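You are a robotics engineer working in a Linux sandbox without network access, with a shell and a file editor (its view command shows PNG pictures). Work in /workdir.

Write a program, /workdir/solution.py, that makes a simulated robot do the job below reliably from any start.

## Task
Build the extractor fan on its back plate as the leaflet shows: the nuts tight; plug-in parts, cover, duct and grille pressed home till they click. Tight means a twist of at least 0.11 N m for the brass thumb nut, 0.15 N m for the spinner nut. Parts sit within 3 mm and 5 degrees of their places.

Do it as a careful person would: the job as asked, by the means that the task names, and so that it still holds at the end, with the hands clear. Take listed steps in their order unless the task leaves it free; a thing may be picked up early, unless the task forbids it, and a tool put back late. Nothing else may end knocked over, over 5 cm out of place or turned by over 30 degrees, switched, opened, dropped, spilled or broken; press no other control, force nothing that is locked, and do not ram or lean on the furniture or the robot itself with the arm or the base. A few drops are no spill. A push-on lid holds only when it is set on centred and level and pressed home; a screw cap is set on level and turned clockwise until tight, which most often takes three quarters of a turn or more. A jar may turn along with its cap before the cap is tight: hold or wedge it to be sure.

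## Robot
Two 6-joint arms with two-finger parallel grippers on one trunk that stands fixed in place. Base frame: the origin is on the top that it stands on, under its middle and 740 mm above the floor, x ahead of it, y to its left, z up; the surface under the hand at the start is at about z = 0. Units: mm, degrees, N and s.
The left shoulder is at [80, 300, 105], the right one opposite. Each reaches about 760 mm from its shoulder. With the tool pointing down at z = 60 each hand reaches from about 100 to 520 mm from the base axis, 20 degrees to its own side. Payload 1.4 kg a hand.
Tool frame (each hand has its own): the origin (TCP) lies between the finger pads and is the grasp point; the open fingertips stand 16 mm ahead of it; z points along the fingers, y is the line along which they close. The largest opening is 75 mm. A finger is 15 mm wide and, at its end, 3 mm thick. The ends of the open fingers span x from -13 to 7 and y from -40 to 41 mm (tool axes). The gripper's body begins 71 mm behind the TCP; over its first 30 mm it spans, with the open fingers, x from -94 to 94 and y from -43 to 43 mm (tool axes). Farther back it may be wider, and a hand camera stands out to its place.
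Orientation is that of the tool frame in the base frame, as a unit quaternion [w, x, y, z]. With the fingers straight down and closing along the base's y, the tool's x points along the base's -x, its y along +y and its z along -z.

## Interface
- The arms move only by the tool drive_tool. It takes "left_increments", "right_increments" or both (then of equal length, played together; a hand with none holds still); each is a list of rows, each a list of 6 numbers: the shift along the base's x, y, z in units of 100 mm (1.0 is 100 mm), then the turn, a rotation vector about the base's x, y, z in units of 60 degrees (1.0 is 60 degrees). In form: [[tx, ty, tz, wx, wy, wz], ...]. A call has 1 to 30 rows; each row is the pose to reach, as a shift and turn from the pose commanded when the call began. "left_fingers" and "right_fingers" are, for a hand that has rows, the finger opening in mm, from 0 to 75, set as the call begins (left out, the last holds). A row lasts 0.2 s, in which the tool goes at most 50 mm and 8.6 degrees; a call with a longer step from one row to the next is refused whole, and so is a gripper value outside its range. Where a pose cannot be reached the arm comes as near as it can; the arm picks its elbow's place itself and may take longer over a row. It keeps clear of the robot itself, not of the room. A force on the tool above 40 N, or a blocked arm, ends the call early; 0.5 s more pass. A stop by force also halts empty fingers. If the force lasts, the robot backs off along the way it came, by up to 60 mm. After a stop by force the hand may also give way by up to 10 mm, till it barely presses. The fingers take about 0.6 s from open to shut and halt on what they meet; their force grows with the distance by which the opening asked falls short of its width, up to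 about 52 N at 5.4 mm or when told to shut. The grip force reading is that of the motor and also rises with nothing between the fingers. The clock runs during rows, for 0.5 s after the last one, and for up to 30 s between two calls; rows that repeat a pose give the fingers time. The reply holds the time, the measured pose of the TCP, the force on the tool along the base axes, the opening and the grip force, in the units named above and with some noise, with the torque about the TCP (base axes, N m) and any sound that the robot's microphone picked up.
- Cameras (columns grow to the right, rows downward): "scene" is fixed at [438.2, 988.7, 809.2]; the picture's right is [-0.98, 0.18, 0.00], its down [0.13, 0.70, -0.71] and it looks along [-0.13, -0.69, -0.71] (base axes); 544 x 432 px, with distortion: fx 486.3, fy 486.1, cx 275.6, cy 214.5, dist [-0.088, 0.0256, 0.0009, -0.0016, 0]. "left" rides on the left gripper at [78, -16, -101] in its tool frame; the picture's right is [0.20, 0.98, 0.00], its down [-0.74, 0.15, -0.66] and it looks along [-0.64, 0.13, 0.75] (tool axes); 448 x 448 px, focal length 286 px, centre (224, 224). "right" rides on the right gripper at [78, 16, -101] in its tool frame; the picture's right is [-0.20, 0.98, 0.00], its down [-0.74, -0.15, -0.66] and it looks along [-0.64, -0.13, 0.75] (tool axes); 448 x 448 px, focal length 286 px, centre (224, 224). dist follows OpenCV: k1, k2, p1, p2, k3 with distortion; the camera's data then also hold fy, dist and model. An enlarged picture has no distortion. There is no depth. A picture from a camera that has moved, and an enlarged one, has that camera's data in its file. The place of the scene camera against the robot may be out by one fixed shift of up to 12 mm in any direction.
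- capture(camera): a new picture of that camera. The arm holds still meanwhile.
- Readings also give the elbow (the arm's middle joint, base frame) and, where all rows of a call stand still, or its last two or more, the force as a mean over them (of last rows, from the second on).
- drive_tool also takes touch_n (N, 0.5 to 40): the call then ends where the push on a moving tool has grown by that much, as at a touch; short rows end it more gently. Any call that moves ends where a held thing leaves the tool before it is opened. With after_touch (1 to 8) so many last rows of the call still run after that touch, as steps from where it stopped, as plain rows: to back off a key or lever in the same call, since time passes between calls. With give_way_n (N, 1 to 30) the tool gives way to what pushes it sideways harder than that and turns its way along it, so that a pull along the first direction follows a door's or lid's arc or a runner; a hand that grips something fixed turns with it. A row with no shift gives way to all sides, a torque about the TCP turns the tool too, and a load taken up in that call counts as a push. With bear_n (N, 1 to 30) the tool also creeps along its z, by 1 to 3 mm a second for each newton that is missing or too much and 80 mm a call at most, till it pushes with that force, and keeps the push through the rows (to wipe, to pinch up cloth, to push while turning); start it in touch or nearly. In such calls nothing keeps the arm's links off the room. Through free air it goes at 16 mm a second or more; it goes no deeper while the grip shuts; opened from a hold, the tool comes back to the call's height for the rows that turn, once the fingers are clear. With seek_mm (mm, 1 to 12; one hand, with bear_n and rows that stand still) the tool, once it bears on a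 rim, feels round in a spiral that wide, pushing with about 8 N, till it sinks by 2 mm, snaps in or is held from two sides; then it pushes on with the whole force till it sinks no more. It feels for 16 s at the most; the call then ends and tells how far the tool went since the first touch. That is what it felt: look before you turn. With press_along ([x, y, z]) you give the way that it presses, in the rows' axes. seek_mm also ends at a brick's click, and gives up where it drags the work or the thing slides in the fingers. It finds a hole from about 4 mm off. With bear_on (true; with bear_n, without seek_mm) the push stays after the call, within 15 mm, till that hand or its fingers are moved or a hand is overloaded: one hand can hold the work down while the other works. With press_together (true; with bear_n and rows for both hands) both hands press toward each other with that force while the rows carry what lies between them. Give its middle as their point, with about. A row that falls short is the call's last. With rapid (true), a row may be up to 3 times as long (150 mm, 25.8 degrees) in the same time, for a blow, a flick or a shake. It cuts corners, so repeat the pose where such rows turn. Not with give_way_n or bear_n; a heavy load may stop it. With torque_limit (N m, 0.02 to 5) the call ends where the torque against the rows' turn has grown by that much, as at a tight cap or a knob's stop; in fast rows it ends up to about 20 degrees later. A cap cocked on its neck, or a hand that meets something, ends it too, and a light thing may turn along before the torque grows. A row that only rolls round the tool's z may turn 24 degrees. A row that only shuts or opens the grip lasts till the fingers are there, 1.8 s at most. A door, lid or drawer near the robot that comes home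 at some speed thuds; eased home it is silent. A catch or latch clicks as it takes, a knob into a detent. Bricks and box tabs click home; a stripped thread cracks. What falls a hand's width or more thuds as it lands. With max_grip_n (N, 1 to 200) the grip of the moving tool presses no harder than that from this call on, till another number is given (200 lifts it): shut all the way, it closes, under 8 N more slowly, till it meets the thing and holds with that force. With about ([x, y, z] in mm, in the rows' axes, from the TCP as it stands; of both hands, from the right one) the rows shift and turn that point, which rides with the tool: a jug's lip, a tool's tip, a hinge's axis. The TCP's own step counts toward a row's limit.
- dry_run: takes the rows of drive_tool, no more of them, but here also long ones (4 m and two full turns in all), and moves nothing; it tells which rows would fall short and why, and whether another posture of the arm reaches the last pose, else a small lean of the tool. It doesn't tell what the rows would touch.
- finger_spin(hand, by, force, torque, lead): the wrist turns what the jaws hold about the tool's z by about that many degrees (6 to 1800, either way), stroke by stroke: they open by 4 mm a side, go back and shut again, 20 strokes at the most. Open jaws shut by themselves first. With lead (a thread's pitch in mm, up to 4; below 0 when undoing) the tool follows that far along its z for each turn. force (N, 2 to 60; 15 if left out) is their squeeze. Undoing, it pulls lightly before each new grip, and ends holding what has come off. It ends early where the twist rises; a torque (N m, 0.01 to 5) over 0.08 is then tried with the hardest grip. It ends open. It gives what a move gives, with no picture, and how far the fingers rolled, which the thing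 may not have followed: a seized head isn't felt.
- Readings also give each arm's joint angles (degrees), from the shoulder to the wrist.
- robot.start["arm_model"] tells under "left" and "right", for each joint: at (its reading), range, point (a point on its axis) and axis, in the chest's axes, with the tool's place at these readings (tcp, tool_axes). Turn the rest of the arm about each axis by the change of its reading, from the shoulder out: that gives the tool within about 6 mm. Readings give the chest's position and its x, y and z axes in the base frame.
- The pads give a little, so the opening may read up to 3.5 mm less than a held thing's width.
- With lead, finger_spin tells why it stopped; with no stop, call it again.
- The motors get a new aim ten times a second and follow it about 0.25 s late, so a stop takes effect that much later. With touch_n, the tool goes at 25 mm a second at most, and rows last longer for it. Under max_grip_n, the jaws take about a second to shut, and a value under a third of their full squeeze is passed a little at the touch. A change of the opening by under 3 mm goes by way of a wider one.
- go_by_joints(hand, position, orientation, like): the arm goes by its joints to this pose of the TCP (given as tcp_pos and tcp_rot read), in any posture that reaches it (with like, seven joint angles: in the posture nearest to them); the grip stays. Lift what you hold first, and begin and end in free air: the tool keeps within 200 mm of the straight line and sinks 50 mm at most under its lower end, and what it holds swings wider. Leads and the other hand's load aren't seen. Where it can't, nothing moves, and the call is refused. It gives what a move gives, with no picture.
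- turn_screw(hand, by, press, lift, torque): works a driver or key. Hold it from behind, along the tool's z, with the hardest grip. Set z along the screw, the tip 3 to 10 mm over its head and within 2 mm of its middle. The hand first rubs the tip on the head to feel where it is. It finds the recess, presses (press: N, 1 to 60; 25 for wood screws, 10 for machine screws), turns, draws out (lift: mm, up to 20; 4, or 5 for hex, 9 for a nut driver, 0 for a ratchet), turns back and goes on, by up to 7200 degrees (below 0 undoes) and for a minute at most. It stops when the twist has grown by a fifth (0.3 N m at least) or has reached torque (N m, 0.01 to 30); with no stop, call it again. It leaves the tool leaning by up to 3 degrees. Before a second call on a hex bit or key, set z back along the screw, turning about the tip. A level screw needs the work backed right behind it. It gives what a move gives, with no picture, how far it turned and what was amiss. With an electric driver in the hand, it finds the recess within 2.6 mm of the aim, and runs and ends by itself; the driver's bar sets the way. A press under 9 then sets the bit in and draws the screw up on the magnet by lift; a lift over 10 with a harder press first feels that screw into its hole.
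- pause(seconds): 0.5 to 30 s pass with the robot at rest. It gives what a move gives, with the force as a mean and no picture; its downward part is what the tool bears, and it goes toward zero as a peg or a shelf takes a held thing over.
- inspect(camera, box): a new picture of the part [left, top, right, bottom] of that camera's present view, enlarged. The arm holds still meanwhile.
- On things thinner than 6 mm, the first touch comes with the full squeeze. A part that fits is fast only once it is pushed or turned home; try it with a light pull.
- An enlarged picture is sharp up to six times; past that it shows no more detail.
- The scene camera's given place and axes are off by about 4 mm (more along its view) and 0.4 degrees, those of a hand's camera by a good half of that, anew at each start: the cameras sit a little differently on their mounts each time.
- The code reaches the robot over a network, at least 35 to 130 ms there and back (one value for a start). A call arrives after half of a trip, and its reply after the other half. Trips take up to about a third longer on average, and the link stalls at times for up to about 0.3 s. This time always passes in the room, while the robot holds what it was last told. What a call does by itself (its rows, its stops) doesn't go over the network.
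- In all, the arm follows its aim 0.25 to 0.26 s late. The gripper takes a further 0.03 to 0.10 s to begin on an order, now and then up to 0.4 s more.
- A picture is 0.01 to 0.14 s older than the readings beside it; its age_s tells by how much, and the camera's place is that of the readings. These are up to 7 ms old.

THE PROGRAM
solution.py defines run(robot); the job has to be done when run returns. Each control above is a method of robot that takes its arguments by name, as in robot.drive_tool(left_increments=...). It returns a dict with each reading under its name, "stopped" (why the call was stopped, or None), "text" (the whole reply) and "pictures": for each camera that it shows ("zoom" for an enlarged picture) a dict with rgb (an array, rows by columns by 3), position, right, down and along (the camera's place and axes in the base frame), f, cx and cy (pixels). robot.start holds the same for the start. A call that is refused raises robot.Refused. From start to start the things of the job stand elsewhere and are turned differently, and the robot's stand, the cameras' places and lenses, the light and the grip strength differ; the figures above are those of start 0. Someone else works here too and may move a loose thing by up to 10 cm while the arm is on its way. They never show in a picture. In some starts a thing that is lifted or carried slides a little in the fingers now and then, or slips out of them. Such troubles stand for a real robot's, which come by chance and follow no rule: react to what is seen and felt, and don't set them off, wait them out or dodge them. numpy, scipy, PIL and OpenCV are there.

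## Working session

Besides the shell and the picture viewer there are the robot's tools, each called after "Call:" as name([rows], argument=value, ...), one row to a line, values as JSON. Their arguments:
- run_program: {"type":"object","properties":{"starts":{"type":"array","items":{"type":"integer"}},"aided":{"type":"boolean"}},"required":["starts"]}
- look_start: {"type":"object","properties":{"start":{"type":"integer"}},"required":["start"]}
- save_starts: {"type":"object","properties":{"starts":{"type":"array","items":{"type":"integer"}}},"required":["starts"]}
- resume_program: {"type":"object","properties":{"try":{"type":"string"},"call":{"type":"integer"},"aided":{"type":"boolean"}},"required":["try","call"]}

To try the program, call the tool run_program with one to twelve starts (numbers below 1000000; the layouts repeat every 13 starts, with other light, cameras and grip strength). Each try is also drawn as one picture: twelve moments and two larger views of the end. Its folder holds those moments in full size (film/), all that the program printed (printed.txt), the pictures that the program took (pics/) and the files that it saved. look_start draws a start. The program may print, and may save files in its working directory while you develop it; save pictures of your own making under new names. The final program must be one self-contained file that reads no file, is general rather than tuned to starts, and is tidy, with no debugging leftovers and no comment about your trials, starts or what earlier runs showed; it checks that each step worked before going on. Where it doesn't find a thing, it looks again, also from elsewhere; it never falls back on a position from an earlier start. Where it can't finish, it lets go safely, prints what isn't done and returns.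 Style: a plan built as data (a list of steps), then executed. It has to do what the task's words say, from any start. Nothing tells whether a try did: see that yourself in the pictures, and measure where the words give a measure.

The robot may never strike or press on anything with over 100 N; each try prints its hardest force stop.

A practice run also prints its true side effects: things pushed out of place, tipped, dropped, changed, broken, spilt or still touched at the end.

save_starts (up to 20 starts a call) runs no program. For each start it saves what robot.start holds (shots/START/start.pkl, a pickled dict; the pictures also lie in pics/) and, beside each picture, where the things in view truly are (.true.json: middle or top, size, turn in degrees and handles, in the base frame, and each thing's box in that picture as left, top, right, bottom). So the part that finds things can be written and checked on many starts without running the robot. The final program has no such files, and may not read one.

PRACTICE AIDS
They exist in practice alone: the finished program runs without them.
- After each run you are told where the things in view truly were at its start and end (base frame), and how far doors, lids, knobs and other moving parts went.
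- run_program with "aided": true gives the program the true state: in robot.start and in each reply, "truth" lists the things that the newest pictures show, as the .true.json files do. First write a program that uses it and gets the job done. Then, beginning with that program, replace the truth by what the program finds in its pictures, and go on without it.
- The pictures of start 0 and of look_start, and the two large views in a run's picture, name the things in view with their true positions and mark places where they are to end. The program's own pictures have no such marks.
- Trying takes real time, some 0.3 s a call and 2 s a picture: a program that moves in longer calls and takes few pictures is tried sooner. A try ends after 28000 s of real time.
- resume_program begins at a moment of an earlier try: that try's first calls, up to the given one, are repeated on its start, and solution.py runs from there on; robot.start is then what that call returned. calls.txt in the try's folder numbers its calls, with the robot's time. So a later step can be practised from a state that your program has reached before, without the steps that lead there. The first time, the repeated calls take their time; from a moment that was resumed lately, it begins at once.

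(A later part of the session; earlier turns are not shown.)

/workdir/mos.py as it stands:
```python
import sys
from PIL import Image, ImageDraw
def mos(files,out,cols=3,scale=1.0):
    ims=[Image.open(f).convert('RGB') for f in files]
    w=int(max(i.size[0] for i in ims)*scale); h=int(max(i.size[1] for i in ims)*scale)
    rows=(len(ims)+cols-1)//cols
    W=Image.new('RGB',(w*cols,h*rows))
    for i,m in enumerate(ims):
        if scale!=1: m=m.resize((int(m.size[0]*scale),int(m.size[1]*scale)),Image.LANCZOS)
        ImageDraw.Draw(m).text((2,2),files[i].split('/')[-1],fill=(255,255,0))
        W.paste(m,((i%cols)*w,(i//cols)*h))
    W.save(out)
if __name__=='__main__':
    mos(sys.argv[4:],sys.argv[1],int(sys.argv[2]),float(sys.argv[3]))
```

View /tmp/a.png

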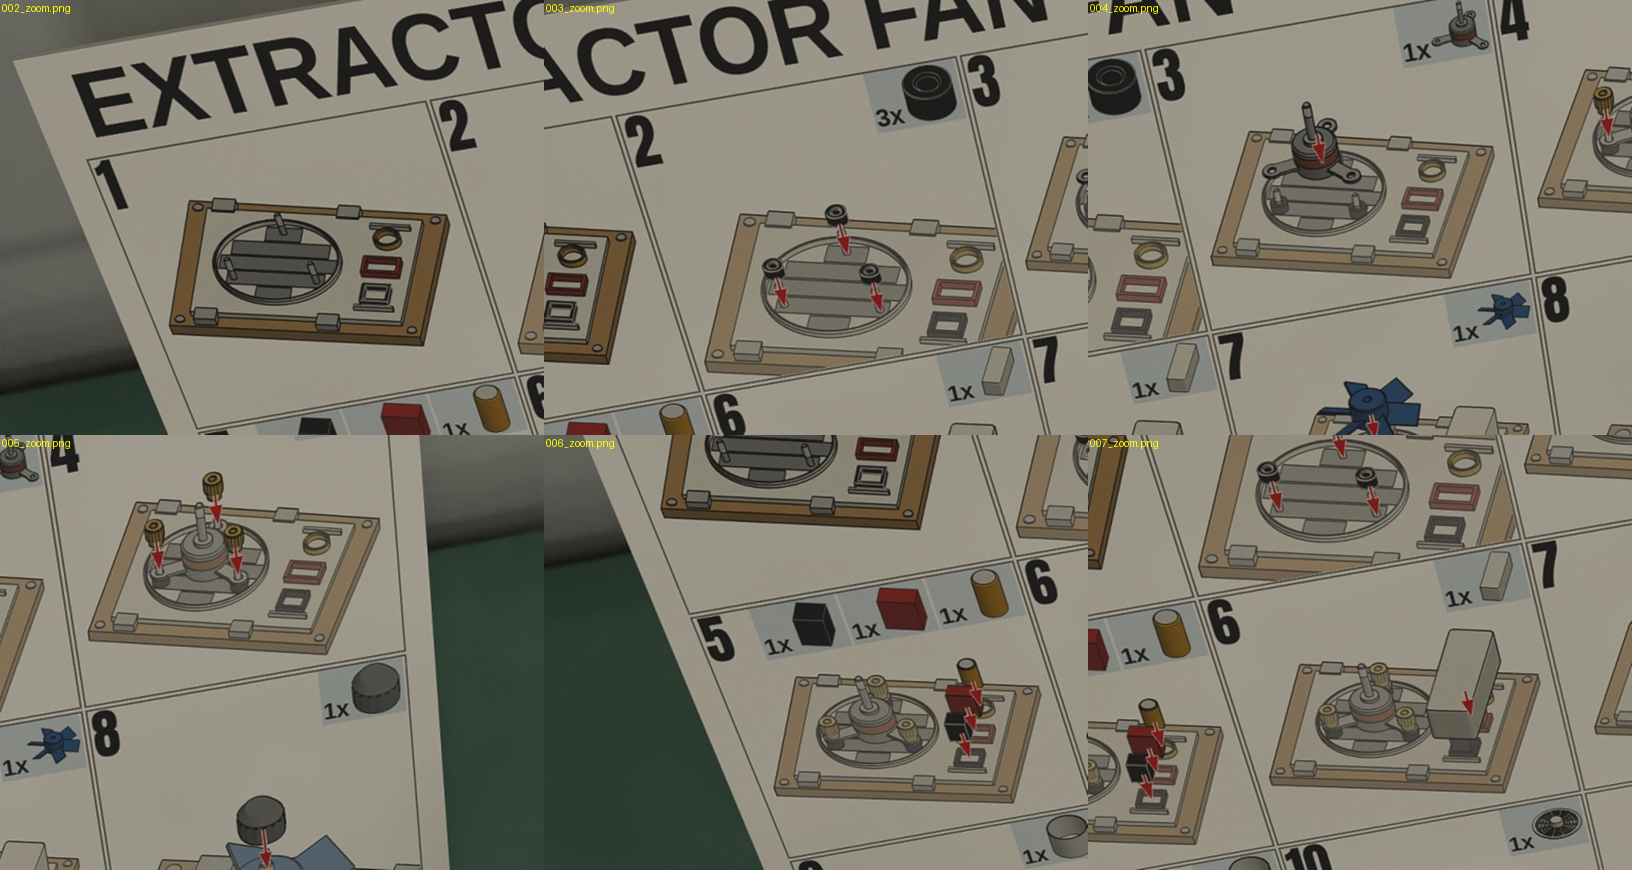

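View /tmp/b.png

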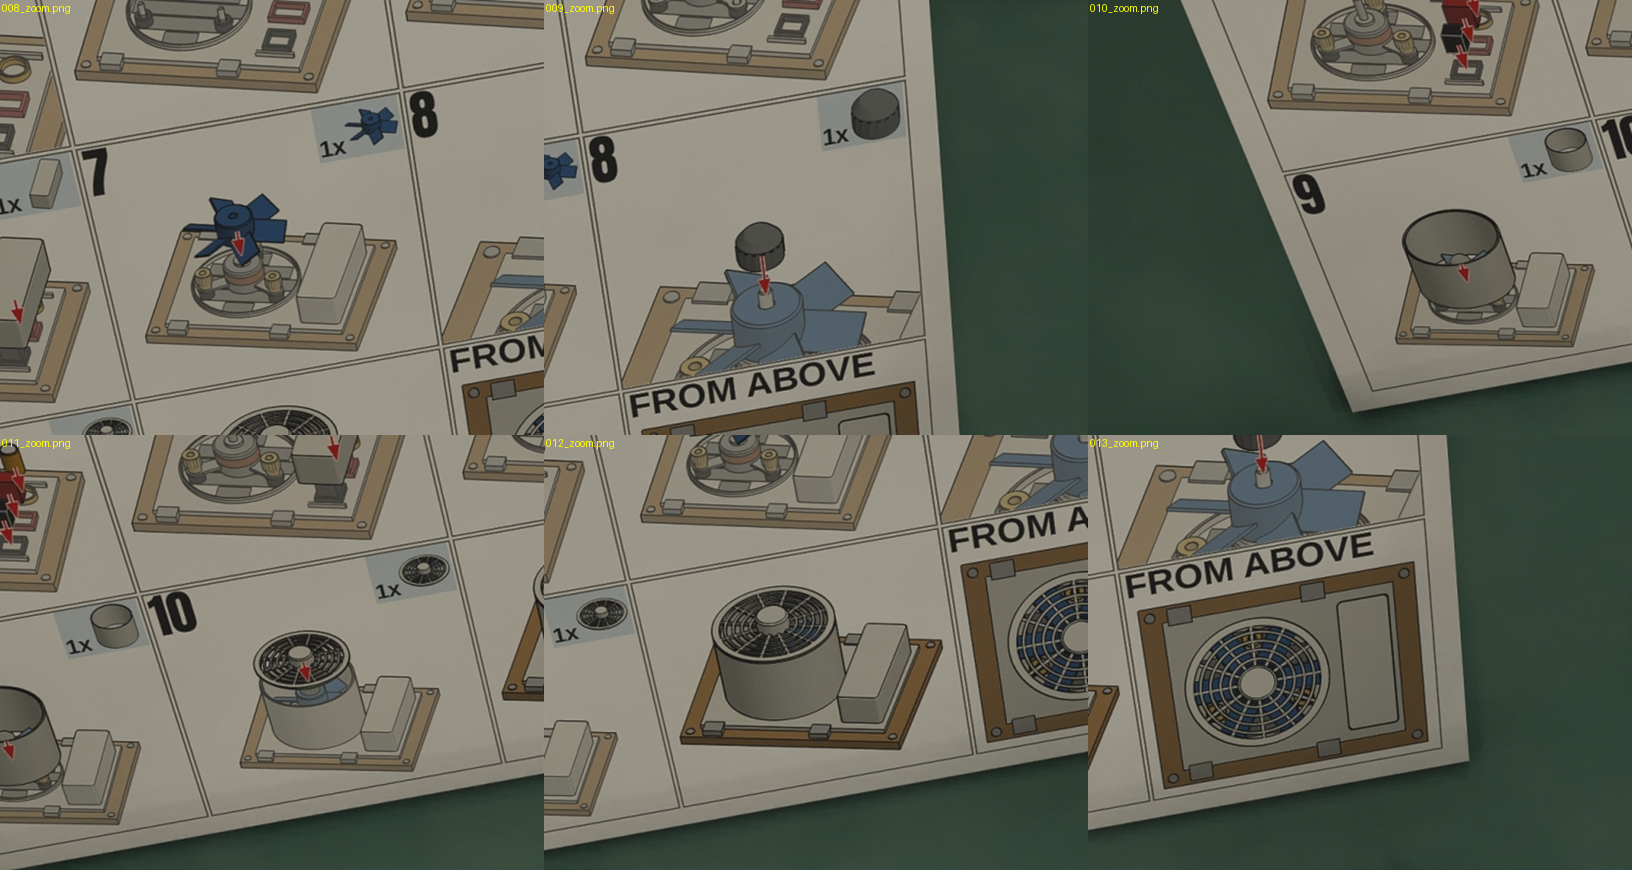

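View /tmp/c.png

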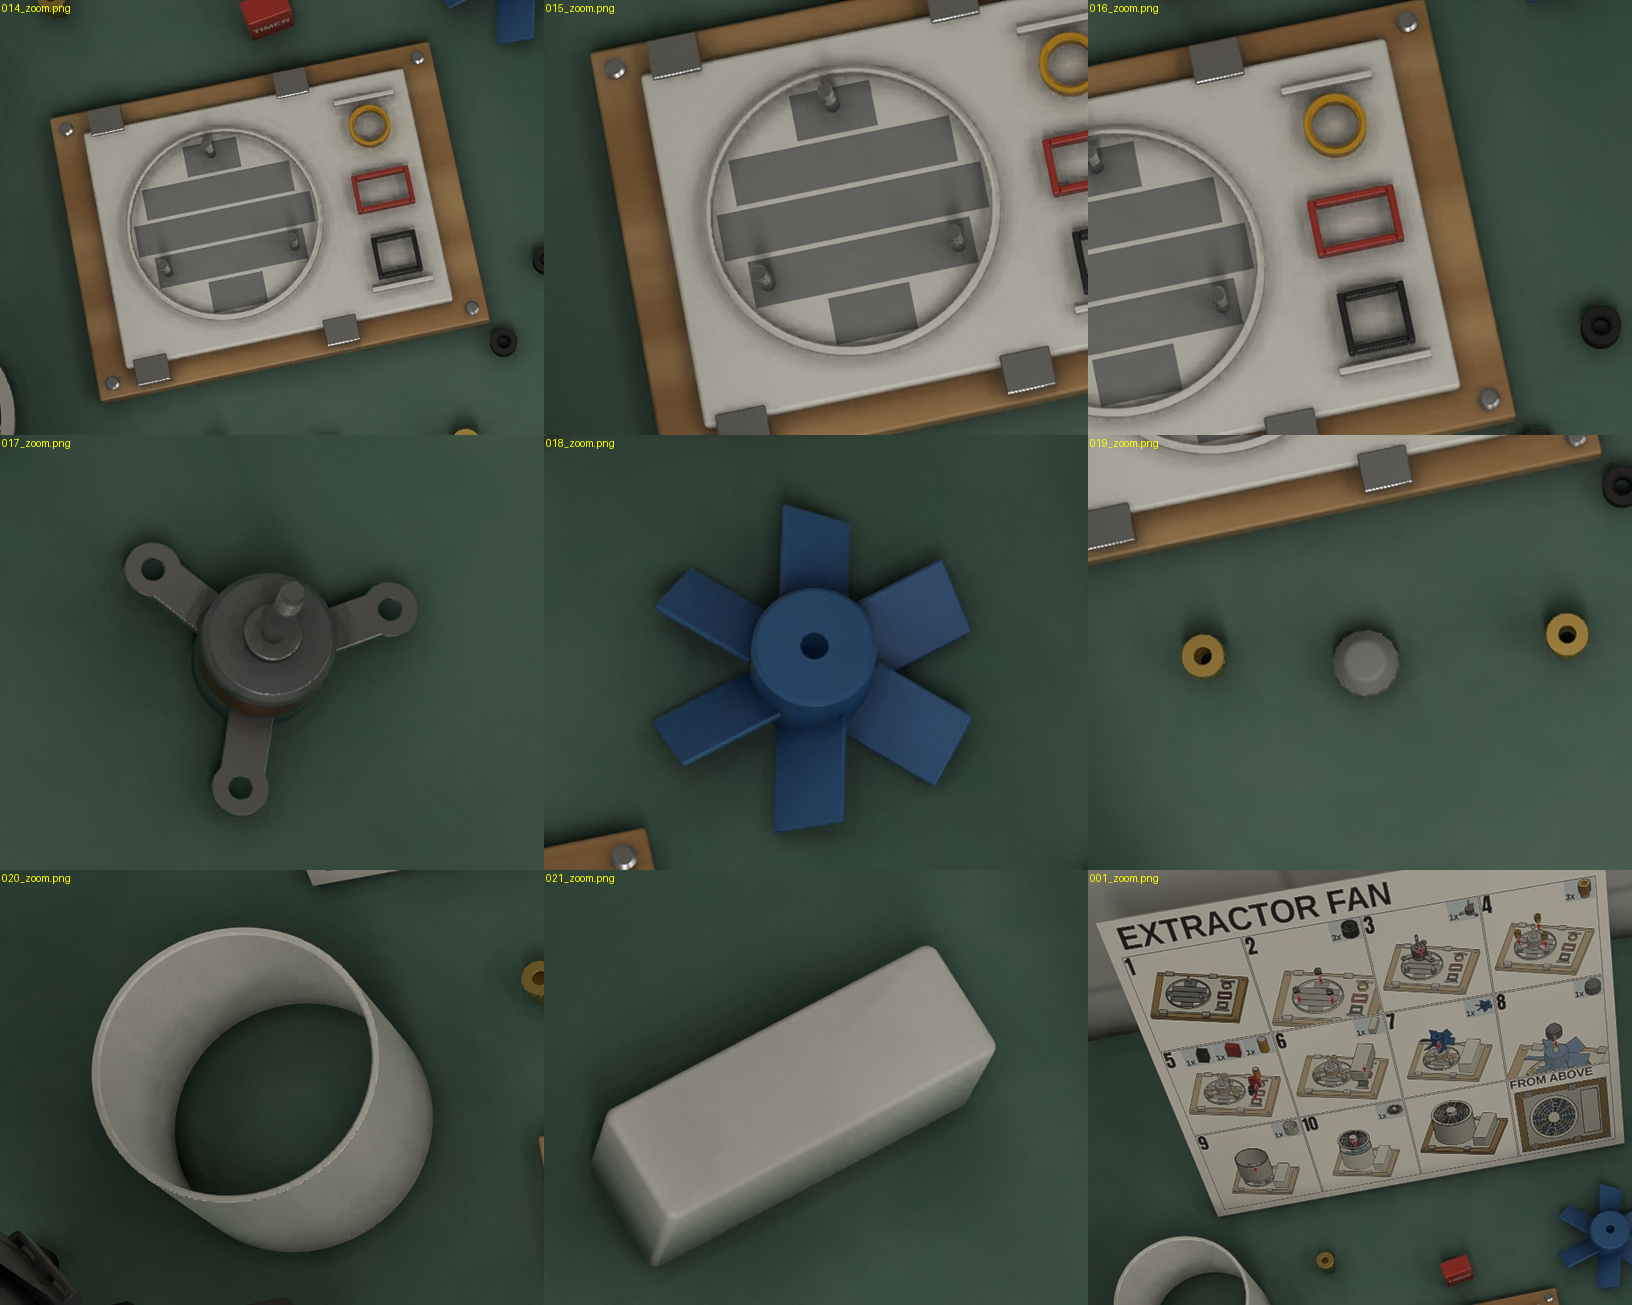

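```bash
cd /workdir
cat > solution.py <<'E'
import numpy as np, time, os, sys
def show(r):
    print({k:(v if k not in('pictures','truth','text','arm_model') else (list(v) if k=='pictures' else '...')) for k,v in r.items()})
def run(robot):
    print(os.getcwd(), os.listdir('.'), os.cpu_count(), sys.version, [m for m in dir(robot) if not m.startswith('_')])
    show(robot.start)
    print(robot.start['truth'])
    r0=robot.start
    p=np.array(r0['left_tcp_pos'])
    d=np.array([380,230,120])-p
    t=time.time()
    r=robot.drive_tool(left_increments=[list(d/100*(i+1)/10)+[0,0,0] for i in range(10)])
    print(time.time()-t); show(r); print(r['text'])
    t=time.time()
    r=robot.capture(camera='left')
    print(time.time()-t); show(r); print(r['text'])
    r=robot.dry_run(left_increments=[[3,0,0,0,0,0]])
    show(r); print(r['text'])
    r=robot.pause(seconds=1); show(r)
    r=robot.go_by_joints(hand='left',position=[400,200,100],orientation=[0,0,1,0]); show(r); print(r['text'])
    r=robot.capture(camera='left')
    r=robot.drive_tool(left_increments=[[0]*6]*5,left_fingers=16); show(r)
    r=robot.capture(camera='left')
    r=robot.inspect(camera='left',box=[174,130,274,230]); show(r)
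    r=robot.drive_tool(left_increments=[[0]*6]*5,left_fingers=0); show(r)
    r=robot.capture(camera='left')
    r=robot.inspect(camera='left',box=[174,130,274,230]); show(r)
    r=robot.capture(camera='scene')
E
```

```text
(no output)
```

Call:
run_program(starts=[6], aided=true)

```text
start 6: the program ran to its end; ended at 10 s after 13 calls; force stops 0; side effects: none; picture: runs/003_start6/film.png
truly, at the start (base frame, mm): motor grommet middle [278.0, 73.0, 5.0], turned -43.0 degrees; motor grommet middle [458.0, 551.0, 5.0], turned 62.0 degrees; motor grommet middle [321.0, 37.0, 5.0], turned -57.0 degrees; fan motor middle [374.0, -87.0, 39.0], turned 68.0 degrees; impeller middle [510.0, 14.0, 15.0], turned 166.0 degrees; brass thumb nut middle [244.0, 250.0, 11.0], turned 15.0 degrees; brass thumb nut middle [222.0, 107.0, 11.0], turned -133.0 degrees; brass thumb nut middle [540.0, 296.0, 11.0], turned 124.0 degrees; spinner nut middle [229.0, 188.0, 10.0], turned 5.0 degrees; motor capacitor middle [267.0, -203.0, 16.0], turned 115.0 degrees; timer module middle [504.0, 171.0, 15.0], turned -81.0 degrees; damp sensor middle [233.0, -16.0, 13.0], turned 116.0 degrees; wiring cover middle [534.0, -175.0, 21.0], turned 17.0 degrees; fan duct middle [501.0, 422.0, 46.0], turned -130.0 degrees; fan grille middle [303.0, 425.0, 12.0], turned 76.0 degrees
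truly, at the end (base frame, mm): motor grommet middle [278.0, 73.0, 5.0], turned -43.0 degrees; motor grommet middle [458.0, 551.0, 5.0], turned 62.0 degrees; motor grommet middle [321.0, 37.0, 5.0], turned -57.0 degrees; fan motor middle [374.0, -87.0, 39.0], turned 68.0 degrees; impeller middle [510.0, 14.0, 15.0], turned 166.0 degrees; brass thumb nut middle [222.0, 107.0, 11.0], turned -133.0 degrees; brass thumb nut middle [540.0, 296.0, 11.0], turned 124.0 degrees; spinner nut middle [229.0, 188.0, 10.0], turned 5.0 degrees; motor capacitor middle [267.0, -203.0, 16.0], turned 115.0 degrees; timer module middle [504.0, 171.0, 15.0], turned -81.0 degrees; damp sensor middle [233.0, -16.0, 13.0], turned 116.0 degrees; wiring cover middle [534.0, -175.0, 21.0], turned 17.0 degrees; fan duct middle [501.0, 422.0, 46.0], turned -130.0 degrees; fan grille middle [303.0, 425.0, 12.0], turned 76.0 degrees; fan leaflet middle [707.0, 185.0, 133.0], turned -91.0 degrees
0.003, 1.0, 0.004]
right_wrist_force: [0.4, 0.4, -0.5]
right_moment: [0.0, -0.01, -0.02]
right_grip_width: 74.9
right_grasp_force: 0.0
right_joint angles: [0.6, 25.3, 0.0, 73.7, 81.5, 89.5, 0.9]
right_elbow: [193.1, -297.7, 344.9]
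chest position: [0.1, -0.0, 105.0]
chest axes: [[1.0, 0.0, 0.0], [0.0, 1.0, 0.0], [0.0, 0.0, 1.0]]
{'stopped': None, 'text': '...', 'clock': 7.2, 'left_tcp_pos': [394.6, 201.3, 101.8], 'left_tcp_rot': [-0.005, 0.001, 1.0, -0.003], 'left_wrist_force': [-6.2, 2.2, -2.5], 'left_mean force': [-6.05, 2.06, -2.17], 'left_moment': [-0.02, 0.04, 0.0], 'left_grip_width': 16.7, 'left_grasp_force': 0.1, 'left_joint angles': [14.4, 27.3, 0.0, 76.0, 77.2, 89.5, 14.3], 'left_elbow': [196.9, 269.3, 339.3], 'right_tcp_pos': [398.2, -294.2, 124.6], 'right_tcp_rot': [-0.004, 0.003, 1.0, 0.004], 'right_wrist_force': [0.5, -0.4, -0.6], 'right_mean force': [-0.02, 0.18, -0.04], 'right_moment': [-0.01, 0.0, -0.03], 'right_grip_width': 74.9, 'right_grasp_force': 0.2, 'right_joint angles': [0.6, 25.3, 0.0, 73.7, 81.5, 89.5, 0.9], 'right_elbow': [193.1, -297.7, 344.9], "left joints allow a turn about the tool's z of": [140.0, -100.0], 'chest position': [0.1, -0.0, 105.0], 'chest axes': [[1.0, 0.0, 0.0], [0.0, 1.0, 0.0], [0.0, 0.0, 1.0]], 'truth': '...', 'pictures': []}
{'stopped': None, 'text': '...', '4.48 times; it has an f, cx and cy of its own': '', 'truth': '...', 'pictures': ['zoom']}
{'stopped': None, 'text': '...', 'clock': 9.2, 'left_tcp_pos': [394.8, 201.2, 101.8], 'left_tcp_rot': [-0.005, 0.001, 1.0, -0.003], 'left_wrist_force': [-6.0, 2.7, -2.9], 'left_mean force': [-6.47, 2.14, -2.23], 'left_moment': [-0.05, 0.05, -0.04], 'left_grip_width': 0.0, 'left_grasp_force': 35.5, 'left_joint angles': [14.4, 27.4, 0.0, 75.9, 77.2, 89.5, 14.3], 'left_elbow': [199.3, 262.0, 337.3], 'right_tcp_pos': [398.2, -294.2, 124.6], 'right_tcp_rot': [-0.004, 0.003, 1.0, 0.004], 'right_wrist_force': [-1.3, 0.9, -0.1], 'right_mean force': [0.11, -0.08, 0.0], 'right_moment': [-0.01, 0.0, 0.0], 'right_grip_width':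 74.9, 'right_grasp_force': 0.1, 'right_joint angles': [0.6, 25.3, 0.0, 73.7, 81.5, 89.5, 0.9], 'right_elbow': [193.1, -297.7, 344.9], "left joints allow a turn about the tool's z of": [140.0, -100.0], 'chest position': [0.1, -0.0, 105.0], 'chest axes': [[1.0, 0.0, 0.0], [0.0, 1.0, 0.0], [0.0, 0.0, 1.0]], 'truth': '...', 'pictures': []}
{'stopped': None, 'text': '...', '4.48 times; it has an f, cx and cy of its own': '', 'truth': '...', 'pictures': ['zoom']}
```

```bash
cd /workdir/runs/003_start6; grep -v '^right_\|^chest' printed.txt | cut -c1-700 | head -70; ls pics; cd pics;  python3 /workdir/mos.py /tmp/a.png 3 1 $(ls *.png | tail -7)
```

```text
/workdir/runs/003_start6 ['.link', 'solution.py', 'printed.txt', 'pics'] 2 3.13.15 (main, Aug  5 2026, 12:25:43) [GCC 15.3.0] ['Refused', 'start']
{'stopped': None, 'text': '...', 'clock': 0.0, 'left_tcp_pos': [270.9, 462.4, 99.7], 'left_tcp_rot': [-0.008, -0.005, 1.0, -0.002], 'left_wrist_force': [0.5, -0.3, -0.4], 'left_moment': [-0.01, 0.03, 0.03], 'left_grip_width': 75.0, 'left_grasp_force': 0.1, 'left_joint angles': [-32.5, 7.6, 0.0, 102.4, 70.9, 90.3, -31.9], 'left_elbow': [105.3, 326.2, 366.8], 'right_tcp_pos': [398.2, -294.4, 124.6], 'right_tcp_rot': [-0.004, 0.003, 1.0, 0.004], 'right_wrist_force': [0.0, 0.1, -0.3], 'right_moment': [-0.02, 0.0, -0.01], 'right_grip_width': 74.9, 'right_grasp_force': 0.1, 'right_joint angles': [0.6, 25.3, 0.0, 73.7, 81.5, 89.5, 0.9], 'right_elbow': [193.1, -297.7, 344.9], 'chest position': [0.1,
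[{'name': 'motor grommet', 'centre': [278.0, 73.0, 5.0], 'size': [16.0, 16.0, 10.0], 'yaw': -43.0, 'tilt': 0, 'foot_top_z': [0.0, 10.0]}, {'name': 'motor grommet', 'centre': [458.0, 551.0, 5.0], 'size': [16.0, 16.0, 10.0], 'yaw': 62.0, 'tilt': 0, 'foot_top_z': [0.0, 10.0]}, {'name': 'motor grommet', 'centre': [321.0, 37.0, 5.0], 'size': [16.0, 16.0, 10.0], 'yaw': -57.0, 'tilt': 0, 'foot_top_z': [0.0, 10.0]}, {'name': 'fan motor', 'centre': [374.0, -87.0, 39.0], 'size': [94.0, 84.0, 78.0], 'yaw': 68.0, 'tilt': 0, 'foot_top_z': [0.0, 78.0]}, {'name': 'impeller', 'centre': [510.0, 14.0, 15.0], 'size': [107.0, 104.0, 30.0], 'yaw': 166.0, 'tilt': 0, 'foot_top_z': [0.0, 30.0]}, {'name': 'brass thu
1.6976137161254883
{'stopped': None, 'text': '...', 'clock': 2.6, 'left_tcp_pos': [382.4, 232.1, 120.6], 'left_tcp_rot': [0.005, 0.005, 1.0, -0.005], 'left_wrist_force': [-6.2, 0.6, -2.8], 'left_moment': [0.01, -0.01, -0.07], 'left_grip_width': 75.0, 'left_grasp_force': 0.1, 'left_joint angles': [10.4, 21.8, 0.0, 79.5, 78.1, 89.5, 9.8], 'left_elbow': [175.1, 276.1, 351.3], 'right_tcp_pos': [398.2, -294.2, 124.6], 'right_tcp_rot': [-0.004, 0.003, 1.0, 0.004], 'right_wrist_force': [-0.6, 0.6, -0.4], 'right_moment': [-0.02, 0.03, 0.02], 'right_grip_width': 74.9, 'right_grasp_force': 0.1, 'right_joint angles': [0.6, 25.3, 0.0, 73.7, 81.5, 89.5, 0.9], 'right_elbow': [193.1, -297.7, 344.9], "left joints allow a turn
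clock: 2.6
left_tcp_pos: [382.4, 232.1, 120.6]
left_tcp_rot: [0.005, 0.005, 1.0, -0.005]
left_wrist_force: [-6.2, 0.6, -2.8]
left_moment: [0.01, -0.01, -0.07]
left_grip_width: 75.0
left_grasp_force: 0.1
left_joint angles: [10.4, 21.8, 0.0, 79.5, 78.1, 89.5, 9.8]
left_elbow: [175.1, 276.1, 351.3]
left joints allow a turn about the tool's z of: [130.0, -110.0]
1.079054832458496
{'stopped': None, 'text': '...', 'taken': '', 'truth': '...', 'pictures': ['left']}
taken
{'stopped': None, 'text': '...', 'left hand would fall short': 'row 1 (row 1: joint 4 at its end (1 is at the shoulder); short by 238.0 mm and 0.0 degrees; no clear posture reaches the last pose from here)', 'truth': '...', 'pictures': []}
left hand would fall short: row 1 (row 1: joint 4 at its end (1 is at the shoulder); short by 238.0 mm and 0.0 degrees; no clear posture reaches the last pose from here)
{'stopped': None, 'text': '...', 'clock': 4.3, 'left_tcp_pos': [379.4, 230.8, 121.5], 'left_tcp_rot': [-0.002, -0.003, 1.0, -0.004], 'left_wrist_force': [-6.6, 1.8, -3.2], 'left_mean force': [-6.67, 2.08, -3.08], 'left_moment': [-0.03, -0.08, -0.05], 'left_grip_width': 75.0, 'left_grasp_force': 0.1, 'left_joint angles': [10.5, 21.9, 0.0, 79.2, 79.0, 89.5, 10.9], 'left_elbow': [177.5, 276.5, 350.9], 'right_tcp_pos': [398.2, -294.2, 124.6], 'right_tcp_rot': [-0.004, 0.003, 1.0, 0.004], 'right_wrist_force': [0.3, 0.5, 0.7], 'right_mean force': [-0.07, 0.19, -0.15], 'right_moment': [0.03, -0.04, -0.01], 'right_grip_width': 74.9, 'right_grasp_force': 0.1, 'right_joint angles': [0.6, 25.3, 0.0, 73
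{'stopped': None, 'text': '...', 'clock': 5.2, 'left_tcp_pos': [391.2, 203.6, 102.1], 'left_tcp_rot': [-0.011, 0.007, 1.0, -0.002], 'left_wrist_force': [-7.1, 0.5, -2.9], 'left_moment': [0.05, 0.07, -0.06], 'left_grip_width': 75.0, 'left_grasp_force': 0.1, 'left_joint angles': [14.3, 27.2, 0.0, 76.3, 77.8, 89.5, 13.5], 'left_elbow': [193.3, 263.4, 339.5], 'right_tcp_pos': [398.2, -294.2, 124.6], 'right_tcp_rot': [-0.004, 0.003, 1.0, 0.004], 'right_wrist_force': [0.4, 0.4, -0.5], 'right_moment': [0.0, -0.01, -0.02], 'right_grip_width': 74.9, 'right_grasp_force': 0.0, 'right_joint angles': [0.6, 25.3, 0.0, 73.7, 81.5, 89.5, 0.9], 'right_elbow': [193.1, -297.7, 344.9], 'chest position': [0.1, -
clock: 5.2
left_tcp_pos: [391.2, 203.6, 102.1]
left_tcp_rot: [-0.011, 0.007, 1.0, -0.002]
left_wrist_force: [-7.1, 0.5, -2.9]
left_moment: [0.05, 0.07, -0.06]
left_grip_width: 75.0
left_grasp_force: 0.1
left_joint angles: [14.3, 27.2, 0.0, 76.3, 77.8, 89.5, 13.5]
left_elbow: [193.3, 263.4, 339.5]
{'stopped': None, 'text': '...', 'clock': 7.2, 'left_tcp_pos': [394.6, 201.3, 101.8], 'left_tcp_rot': [-0.005, 0.001, 1.0, -0.003], 'left_wrist_force': [-6.2, 2.2, -2.5], 'left_mean force': [-6.05, 2.06, -2.17], 'left_moment': [-0.02, 0.04, 0.0], 'left_grip_width': 16.7, 'left_grasp_force': 0.1, 'left_joint angles': [14.4, 27.3, 0.0, 76.0, 77.2, 89.5, 14.3], 'left_elbow': [196.9, 269.3, 339.3], 'right_tcp_pos': [398.2, -294.2, 124.6], 'right_tcp_rot': [-0.004, 0.003, 1.0, 0.004], 'right_wrist_force': [0.5, -0.4, -0.6], 'right_mean force': [-0.02, 0.18, -0.04], 'right_moment': [-0.01, 0.0, -0.03], 'right_grip_width': 74.9, 'right_grasp_force': 0.2, 'right_joint angles': [0.6, 25.3, 0.0, 73.7,
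{'stopped': None, 'text': '...', '4.48 times; it has an f, cx and cy of its own': '', 'truth': '...', 'pictures': ['zoom']}
{'stopped': None, 'text': '...', 'clock': 9.2, 'left_tcp_pos': [394.8, 201.2, 101.8], 'left_tcp_rot': [-0.005, 0.001, 1.0, -0.003], 'left_wrist_force': [-6.0, 2.7, -2.9], 'left_mean force': [-6.47, 2.14, -2.23], 'left_moment': [-0.05, 0.05, -0.04], 'left_grip_width': 0.0, 'left_grasp_force': 35.5, 'left_joint angles': [14.4, 27.4, 0.0, 75.9, 77.2, 89.5, 14.3], 'left_elbow': [199.3, 262.0, 337.3], 'right_tcp_pos': [398.2, -294.2, 124.6], 'right_tcp_rot': [-0.004, 0.003, 1.0, 0.004], 'right_wrist_force': [-1.3, 0.9, -0.1], 'right_mean force': [0.11, -0.08, 0.0], 'right_moment': [-0.01, 0.0, 0.0], 'right_grip_width': 74.9, 'right_grasp_force': 0.1, 'right_joint angles': [0.6, 25.3, 0.0, 73.7, 8
{'stopped': None, 'text': '...', '4.48 times; it has an f, cx and cy of its own': '', 'truth': '...', 'pictures': ['zoom']}
000_left.json
000_left.png
000_right.json
000_right.png
000_scene.json
000_scene.png
002_left.json
002_left.png
007_left.json
007_left.png
009_left.json
009_left.png
010_zoom.json
010_zoom.png
012_left.json
012_left.png
013_zoom.json
013_zoom.png
014_scene.json
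014_scene.png
```

View /tmp/a.png

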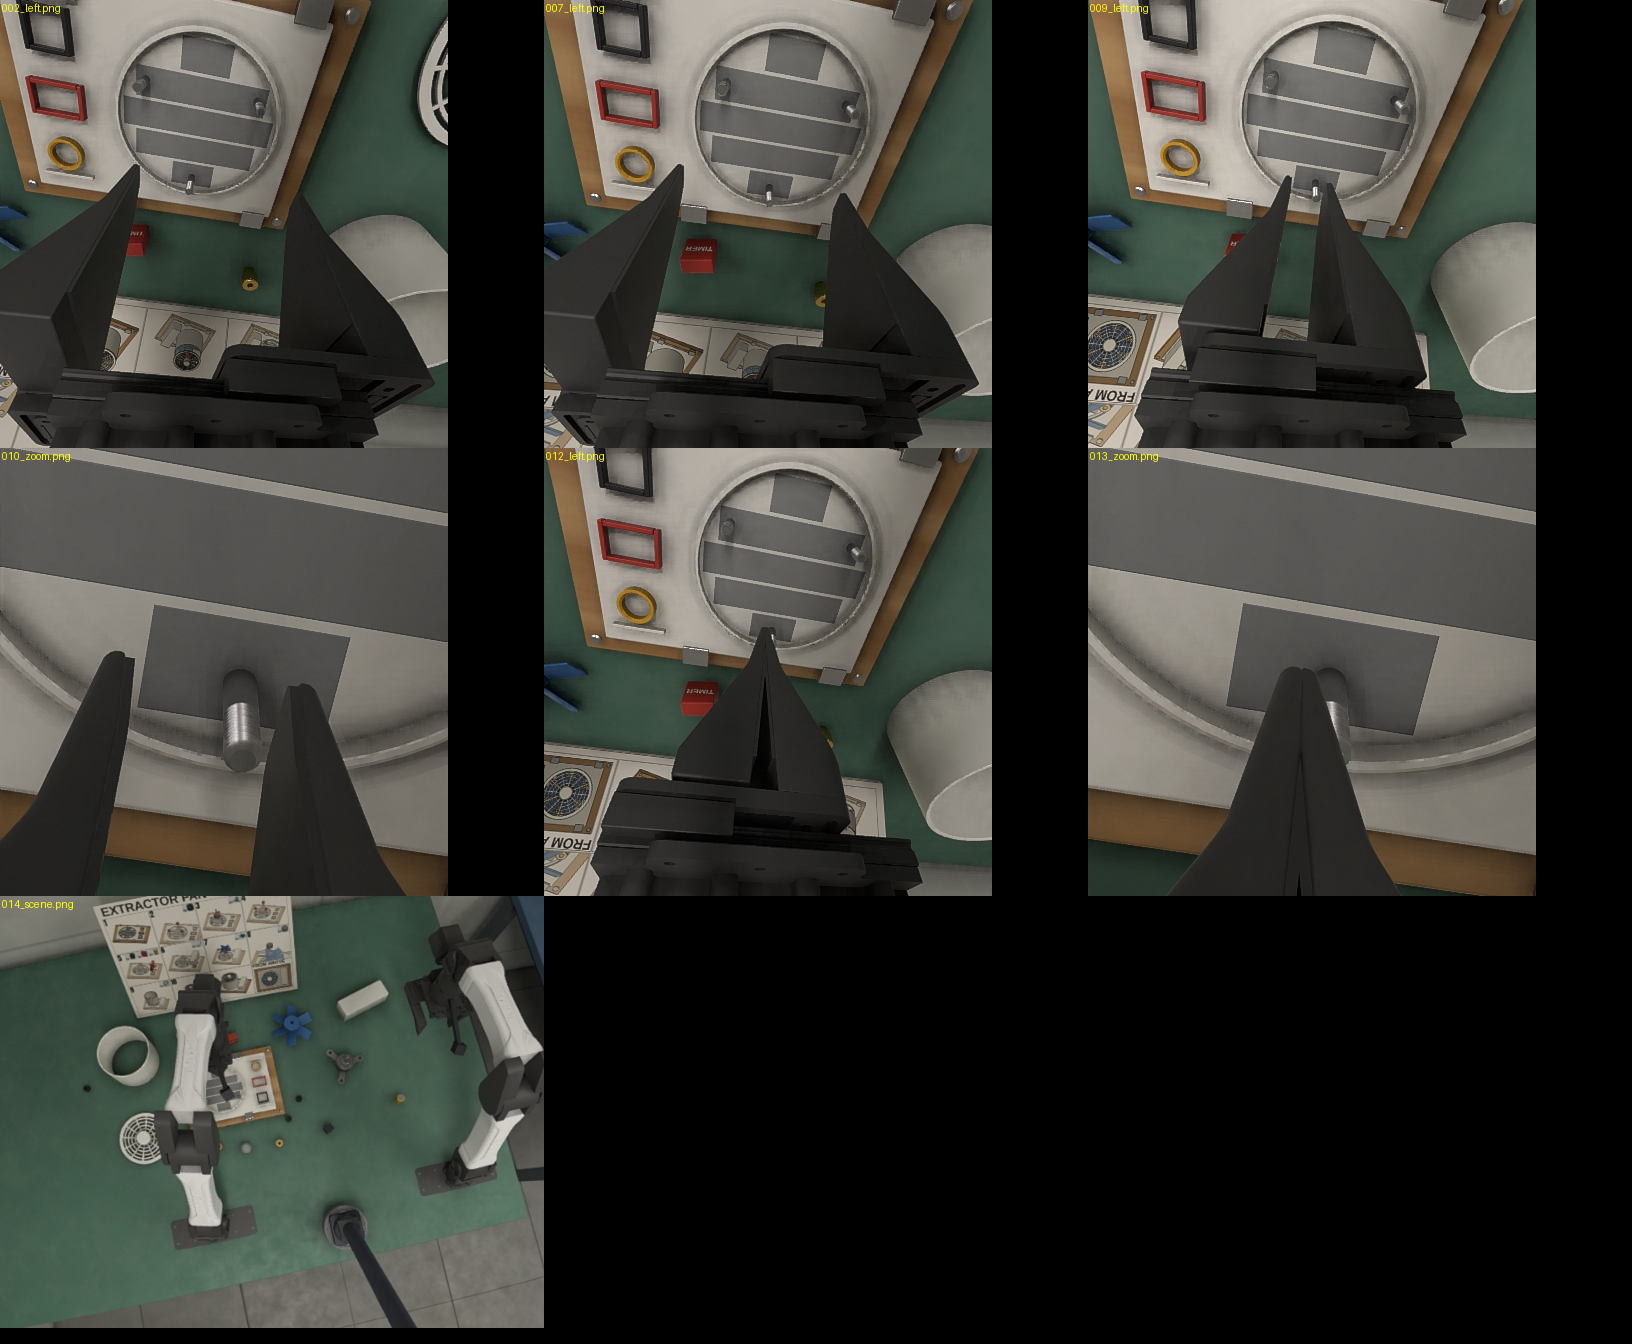

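```bash
cd /workdir; cat > /tmp/k.py <<'E'
import pickle,json,numpy as np
from scipy.spatial.transform import Rotation as Ro
np.set_printoptions(precision=2,suppress=True,linewidth=200)
for i in range(13):
    d=pickle.load(open(f'shots/{i}/start.pkl','rb'))
    print(i,d['chest position'],d['left_tcp_pos'],d['right_tcp_pos'],d['pictures']['scene']['f'])
    for h in('left','right'):
        q=d[h+'_tcp_rot'];R=Ro.from_quat([*q[1:],q[0]]).as_matrix();p=d['pictures'][h]
        m=d['arm_model'][h]
        print('   ',h,R.T@(p['position']-d[h+'_tcp_pos']),R.T@p['along'],p['f'],p['cx'],p['cy'],'dist' in p,m['point'][0])
d=pickle.load(open(f'shots/0/start.pkl','rb'))
for h in('left','right'):
    m=d['arm_model'][h]
    P=np.array(m['point']+[m['tcp']]);A=np.array(m['axis']);T=np.array(m['tool_axes']).T
    at=np.array(m['at']); goal=np.array([0,0,0,90,90,90,0.])
    A=np.vstack([A,[0,0,0]])
    for j in range(7):
        if j==2: continue
        R=Ro.from_rotvec(A[j]*np.radians(goal[j]-at[j])).as_matrix()
        P[j+1:]=(P[j+1:]-P[j])@R.T+P[j]; A[j+1:]=A[j+1:]@R.T; T=R@T
    print(P,A,T)
E
python3 /tmp/k.py
```

```text
0 [0.2, -0.1, 104.9] [397.3, 293.5, 116.6] [397.8, -293.5, 124.4] 486.3
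    left [ 77.73 -16.04 -99.27] [-0.64  0.13  0.75] 285.5 224.0 224.0 False [60.0, 300.0, -40.9]
    right [ 77.77  16.29 -99.53] [-0.64 -0.13  0.75] 285.5 224.0 224.0 False [60.0, -300.0, -40.9]
1 [0.0, -0.2, 105.2] [397.7, 293.7, 117.0] [396.1, -294.1, 129.6] 533.3
    left [ 78.26 -16.49 -99.7 ] [-0.64  0.13  0.76] 285.5 224.0 224.0 False [60.0, 300.0, -40.9]
    right [  78.2    15.44 -100.14] [-0.64 -0.13  0.76] 285.5 224.0 224.0 False [60.0, -300.0, -40.9]
2 [0.0, -0.0, 105.1] [398.1, 293.9, 122.4] [306.3, -294.8, 127.1] 533.3
    left [ 78.26 -16.58 -99.28] [-0.64  0.13  0.75] 285.5 224.0 224.0 False [60.0, 300.0, -40.9]
    right [  78.16   15.59 -100.02] [-0.64 -0.13  0.75] 285.5 224.0 224.0 False [60.0, -300.0, -40.9]
3 [-0.1, -0.1, 105.1] [397.0, 294.5, 117.3] [388.1, -220.0, 125.2] 462.0
    left [ 78.16 -15.69 -99.65] [-0.64  0.13  0.75] 285.5 224.0 224.0 False [60.0, 300.0, -40.9]
    right [  78.48   16.36 -100.07] [-0.64 -0.13  0.75] 285.5 224.0 224.0 False [60.0, -300.0, -40.9]
4 [0.1, 0.0, 105.0] [398.0, 294.6, 126.9] [396.4, -294.4, 128.1] 442.9
    left [ 78.46 -16.08 -99.42] [-0.64  0.13  0.75] 285.5 224.0 224.0 False [60.0, 300.0, -40.9]
    right [ 78.3   15.54 -99.86] [-0.64 -0.13  0.76] 285.5 224.0 224.0 False [60.0, -300.0, -40.9]
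5 [0.0, 0.2, 104.9] [397.0, 294.6, 117.1] [397.8, -295.1, 124.5] 413.0
    left [ 78.19 -15.83 -99.38] [-0.64  0.13  0.75] 285.5 224.0 224.0 False [60.0, 300.0, -40.9]
    right [ 78.57  16.79 -99.96] [-0.64 -0.13  0.75] 285.5 224.0 224.0 False [60.0, -300.0, -40.9]
6 [0.1, -0.0, 105.0] [270.9, 462.4, 99.7] [398.2, -294.4, 124.6] 453.9
    left [ 78.17 -16.43 -99.5 ] [-0.64  0.13  0.75] 285.5 224.0 224.0 False [60.0, 300.0, -40.9]
    right [  77.6    16.34 -100.15] [-0.64 -0.13  0.75] 285.5 224.0 224.0 False [60.0, -300.0, -40.9]
7 [0.0, 0.2, 105.1] [397.0, 294.0, 123.4] [387.6, -218.3, 128.7] 473.7
    left [ 78.3  -16.63 -99.19] [-0.64  0.13  0.75] 285.5 224.0 224.0 False [60.0, 300.0, -40.9]
    right [  78.08   15.83 -100.25] [-0.64 -0.13  0.76] 285.5 224.0 224.0 False [60.0, -300.0, -40.9]
8 [-0.1, 0.0, 105.0] [397.7, 293.2, 120.8] [398.9, -294.2, 126.6] 533.3
    left [ 78.16 -15.89 -99.65] [-0.64  0.13  0.75] 285.5 224.0 224.0 False [60.0, 300.0, -40.9]
    right [  77.92   16.15 -100.22] [-0.64 -0.13  0.75] 285.5 224.0 224.0 False [60.0, -300.0, -40.9]
9 [0.1, 0.1, 105.1] [397.2, 294.0, 108.6] [387.7, -220.6, 123.9] 451.6
    left [ 78.63 -16.14 -99.4 ] [-0.64  0.13  0.75] 285.5 224.0 224.0 False [60.0, 300.0, -40.9]
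    right [  78.32   15.87 -100.04] [-0.64 -0.13  0.75] 285.5 224.0 224.0 False [60.0, -300.0, -40.9]
10 [0.0, 0.1, 105.1] [397.2, 294.0, 116.9] [398.5, -294.1, 124.6] 533.3
    left [ 78.09 -15.83 -99.2 ] [-0.64  0.13  0.75] 285.5 224.0 224.0 False [60.0, 300.0, -40.9]
    right [ 78.1   16.73 -99.58] [-0.64 -0.13  0.75] 285.5 224.0 224.0 False [60.0, -300.0, -40.9]
11 [-0.0, 0.1, 105.2] [397.6, 293.7, 123.9] [394.9, -294.5, 128.1] 484.3
    left [ 78.33 -16.24 -99.59] [-0.64  0.13  0.75] 285.5 224.0 224.0 False [60.0, 300.0, -40.9]
    right [ 78.4   15.74 -99.97] [-0.64 -0.13  0.75] 285.5 224.0 224.0 False [60.0, -300.0, -40.9]
12 [-0.1, -0.0, 105.0] [398.2, 293.9, 111.9] [306.4, -295.1, 127.6] 486.5
    left [ 77.59 -15.93 -99.28] [-0.64  0.13  0.75] 285.5 224.0 224.0 False [60.0, 300.0, -40.9]
    right [ 78.43  16.93 -99.1 ] [-0.64 -0.13  0.75] 285.5 224.0 224.0 False [60.0, -300.0, -40.9]
[[ 60.   300.   -40.9 ]
 [ 80.   300.    -0.  ]
 [ 80.   300.    -0.  ]
 [ 79.96 300.   264.  ]
 [325.01 300.01 324.  ]
 [364.54 300.   250.03]
 [324.96 300.   214.7 ]
 [280.99 299.97  83.74]] [[ 0.  0. -1.]
 [ 0.  1.  0.]
 [ 0.  0.  0.]
 [ 0.  1.  0.]
 [ 0.  1.  0.]
 [ 1. -0. -0.]
 [ 0. -0.  1.]
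 [ 0.  0.  0.]] [[-1.  0. -0.]
 [ 0.  1.  0.]
 [ 0. -0. -1.]]
[[  60.   -300.    -40.9 ]
 [  80.   -300.01   -0.  ]
 [  80.   -300.01   -0.  ]
 [  79.96 -300.    264.04]
 [ 324.97 -299.93  324.05]
 [ 364.43 -299.94  250.05]
 [ 324.98 -299.98  214.73]
 [ 280.99 -299.97   83.74]] [[ 0.  0.  1.]
 [-0.  1.  0.]
 [ 0.  0.  0.]
 [-0.  1. -0.]
 [-0.  1. -0.]
 [-1. -0. -0.]
 [ 0. -0. -1.]
 [ 0.  0.  0.]] [[-1. -0.  0.]
 [-0.  1. -0.]
 [-0. -0. -1.]]
```

```bash
mkdir -p /workdir/dev; cd /workdir/dev; cat > kin.py <<'E'
import numpy as np, cv2
def rot(v): return cv2.Rodrigues(np.asarray(v,float))[0]
def rotvec(R):
    from scipy.spatial.transform import Rotation
    return Rotation.from_matrix(R).as_rotvec()
def pose(R=None,p=(0,0,0)):
    T=np.eye(4)
    if R is not None: T[:3,:3]=R
    T[:3,3]=p; return T
def quat(R):
    from scipy.spatial.transform import Rotation
    q=Rotation.from_matrix(R).as_quat(); return [q[3],q[0],q[1],q[2]]
def from_quat(q):
    from scipy.spatial.transform import Rotation
    return Rotation.from_quat([q[1],q[2],q[3],q[0]]).as_matrix()
DOWN=np.diag([-1.,1,-1])
def down(yaw=0): return rot([0,0,np.radians(yaw)])@DOWN
class Chain:
    def __init__(s,side):
        y=300*side
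        s.P=np.array([[60,y,0],[80,y,105],[80,y,369],[325,y,429],[325,y,355],[325,y,355.]])
        s.A=np.array([[0,0,-side],[0,1,0],[0,1,0],[0,1,0],[side,0,0],[0,0,side]],float)
        s.q0=np.array([0,0,90,90,90,0.]); s.T=pose(DOWN,[281,y,188.74])
    def fk(s,q,jac=False):
        M=np.eye(4); ax=[];pt=[]
        for P,A,d in zip(s.P,s.A,np.radians(q-s.q0)):
            ax.append(M[:3,:3]@A); pt.append(M[:3,:3]@P+M[:3,3])
            R=rot(A*d); M=M@pose(R,P-R@P)
        T=M@s.T
        if not jac: return T
        ax=np.array(ax);pt=np.array(pt)
        return T,np.vstack([np.cross(ax,T[:3,3]-pt).T,ax.T])*np.pi/180
    def ik(s,T,q):
        q=np.array(q,float)
        for _ in range(30):
            C,J=s.fk(q,True)
            e=np.r_[T[:3,3]-C[:3,3],rotvec(T[:3,:3]@C[:3,:3].T)]
            d=np.linalg.solve(J,e); q+=d/max(1,abs(d).max()/15)
            if abs(d).max()<1e-5: break
        return q
E
cat > ../solution.py <<'E'
import sys; sys.path.insert(0,'/workdir/dev')
from kin import *
import pickle
def run(robot):
    ch=Chain(1); log=[]
    T=pose(down(0),[380,220,110])
    r=robot.go_by_joints(hand='left',position=list(T[:3,3]),orientation=quat(T[:3,:3]))
    q0=ch.ik(T,[0,20,80,80,90,0]); cmd=T
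    def go(qs,tag,**k):
        nonlocal cmd
        rows=[]
        for q in qs:
            U=ch.fk(q); rows.append([*((U[:3,3]-cmd[:3,3])/100),*(rotvec(U[:3,:3]@cmd[:3,:3].T)/np.radians(60))])
        r=robot.drive_tool(left_increments=rows,**k); cmd=U
        log.append((tag,qs[-1],{k:v for k,v in r.items() if k not in('pictures','truth')}))
    for i in range(4): go([q0],'hold')
    for s in list(range(1,7))+list(range(5,-7,-1))+list(range(-5,1)):
        go([q0+0.3*s]*3,'ramp')
    for i in range(4): go([q0],'hold')
    for sg in(1,-1):
        go([q0+3*sg]*2,'step')
        for i in range(5): go([q0+3*sg],'hold')
    for sg in (1,-1):
      for rep in(1,2):
        go([q0+3*sg]*4,'away')
        amp=np.array([1.6,1.6,1.6,2.5,2.5,2.5])
        n=14
        go([q0-sg*amp*(-1)**k*(1-k/n) for k in range(n+1) for _ in range(rep)],'dither%d'%rep)
        go([q0],'hold')
    pickle.dump((q0,log),open('log.pkl','wb'))
E
cd ..; cat > /tmp/an.py <<'E'
import sys; sys.path.insert(0,'/workdir/dev')
from kin import *
import pickle,glob
np.set_printoptions(precision=2,suppress=True,linewidth=200,floatmode='fixed')
ch=Chain(1)
q0,log=pickle.load(open(sorted(glob.glob('runs/*/log.pkl'))[-1],'rb'))
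for tag,q,r in log:
    j=np.delete(r['left_joint angles'],2); T=pose(from_quat(r['left_tcp_rot']),r['left_tcp_pos'])
    print(tag,r['clock'],'%.1f'%(q-q0)[0],j-q0,np.array(r['left_tcp_pos'])-ch.fk(j)[:3,3],r['left_wrist_force'])
E
```

```text
(no output)
```

Call:
run_program(starts=[6])

```text
start 6: the program crashed; ended at 36 s after 34 calls; force stops 0; side effects: none; picture: runs/004_start6/film.png
truly, at the start (base frame, mm): motor grommet middle [278.0, 73.0, 5.0], turned -43.0 degrees; motor grommet middle [458.0, 551.0, 5.0], turned 62.0 degrees; motor grommet middle [321.0, 37.0, 5.0], turned -57.0 degrees; fan motor middle [374.0, -87.0, 39.0], turned 68.0 degrees; impeller middle [510.0, 14.0, 15.0], turned 166.0 degrees; brass thumb nut middle [244.0, 250.0, 11.0], turned 15.0 degrees; brass thumb nut middle [222.0, 107.0, 11.0], turned -133.0 degrees; brass thumb nut middle [540.0, 296.0, 11.0], turned 124.0 degrees; spinner nut middle [229.0, 188.0, 10.0], turned 5.0 degrees; motor capacitor middle [267.0, -203.0, 16.0], turned 115.0 degrees; timer module middle [504.0, 171.0, 15.0], turned -81.0 degrees; damp sensor middle [233.0, -16.0, 13.0], turned 116.0 degrees; wiring cover middle [534.0, -175.0, 21.0], turned 17.0 degrees; fan duct middle [501.0, 422.0, 46.0], turned -130.0 degrees; fan grille middle [303.0, 425.0, 12.0], turned 76.0 degrees
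truly, at the end (base frame, mm): motor grommet middle [278.0, 73.0, 5.0], turned -43.0 degrees; motor grommet middle [458.0, 551.0, 5.0], turned 62.0 degrees; motor grommet middle [321.0, 37.0, 5.0], turned -57.0 degrees; fan motor middle [374.0, -87.0, 39.0], turned 68.0 degrees; impeller middle [510.0, 14.0, 15.0], turned 166.0 degrees; brass thumb nut middle [244.0, 250.0, 11.0], turned 15.0 degrees; brass thumb nut middle [222.0, 107.0, 11.0], turned -133.0 degrees; spinner nut middle [229.0, 188.0, 10.0], turned 5.0 degrees; motor capacitor middle [267.0, -203.0, 16.0], turned 115.0 degrees; timer module middle [504.0, 171.0, 15.0], turned -81.0 degrees; damp sensor middle [233.0, -16.0, 13.0], turned 116.0 degrees; wiring cover middle [534.0, -175.0, 21.0], turned 17.0 degrees; fan duct middle [501.0, 422.0, 46.0], turned -130.0 degrees; fan grille middle [303.0, 425.0, 12.0], turned 76.0 degrees; fan leaflet middle [707.0, 185.0, 133.0], turned -91.0 degrees
Traceback (most recent call last):
  File "solution.py", line 21, in run
    go([q0+3*sg]*2,'step')
    ~~^^^^^^^^^^^^^^^^^^^^
  File "solution.py", line 14, in go
    r=robot.drive_tool(left_increments=rows,**k); cmd=U
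Refused: row 1 steps farther than a row can; nothing moved
```

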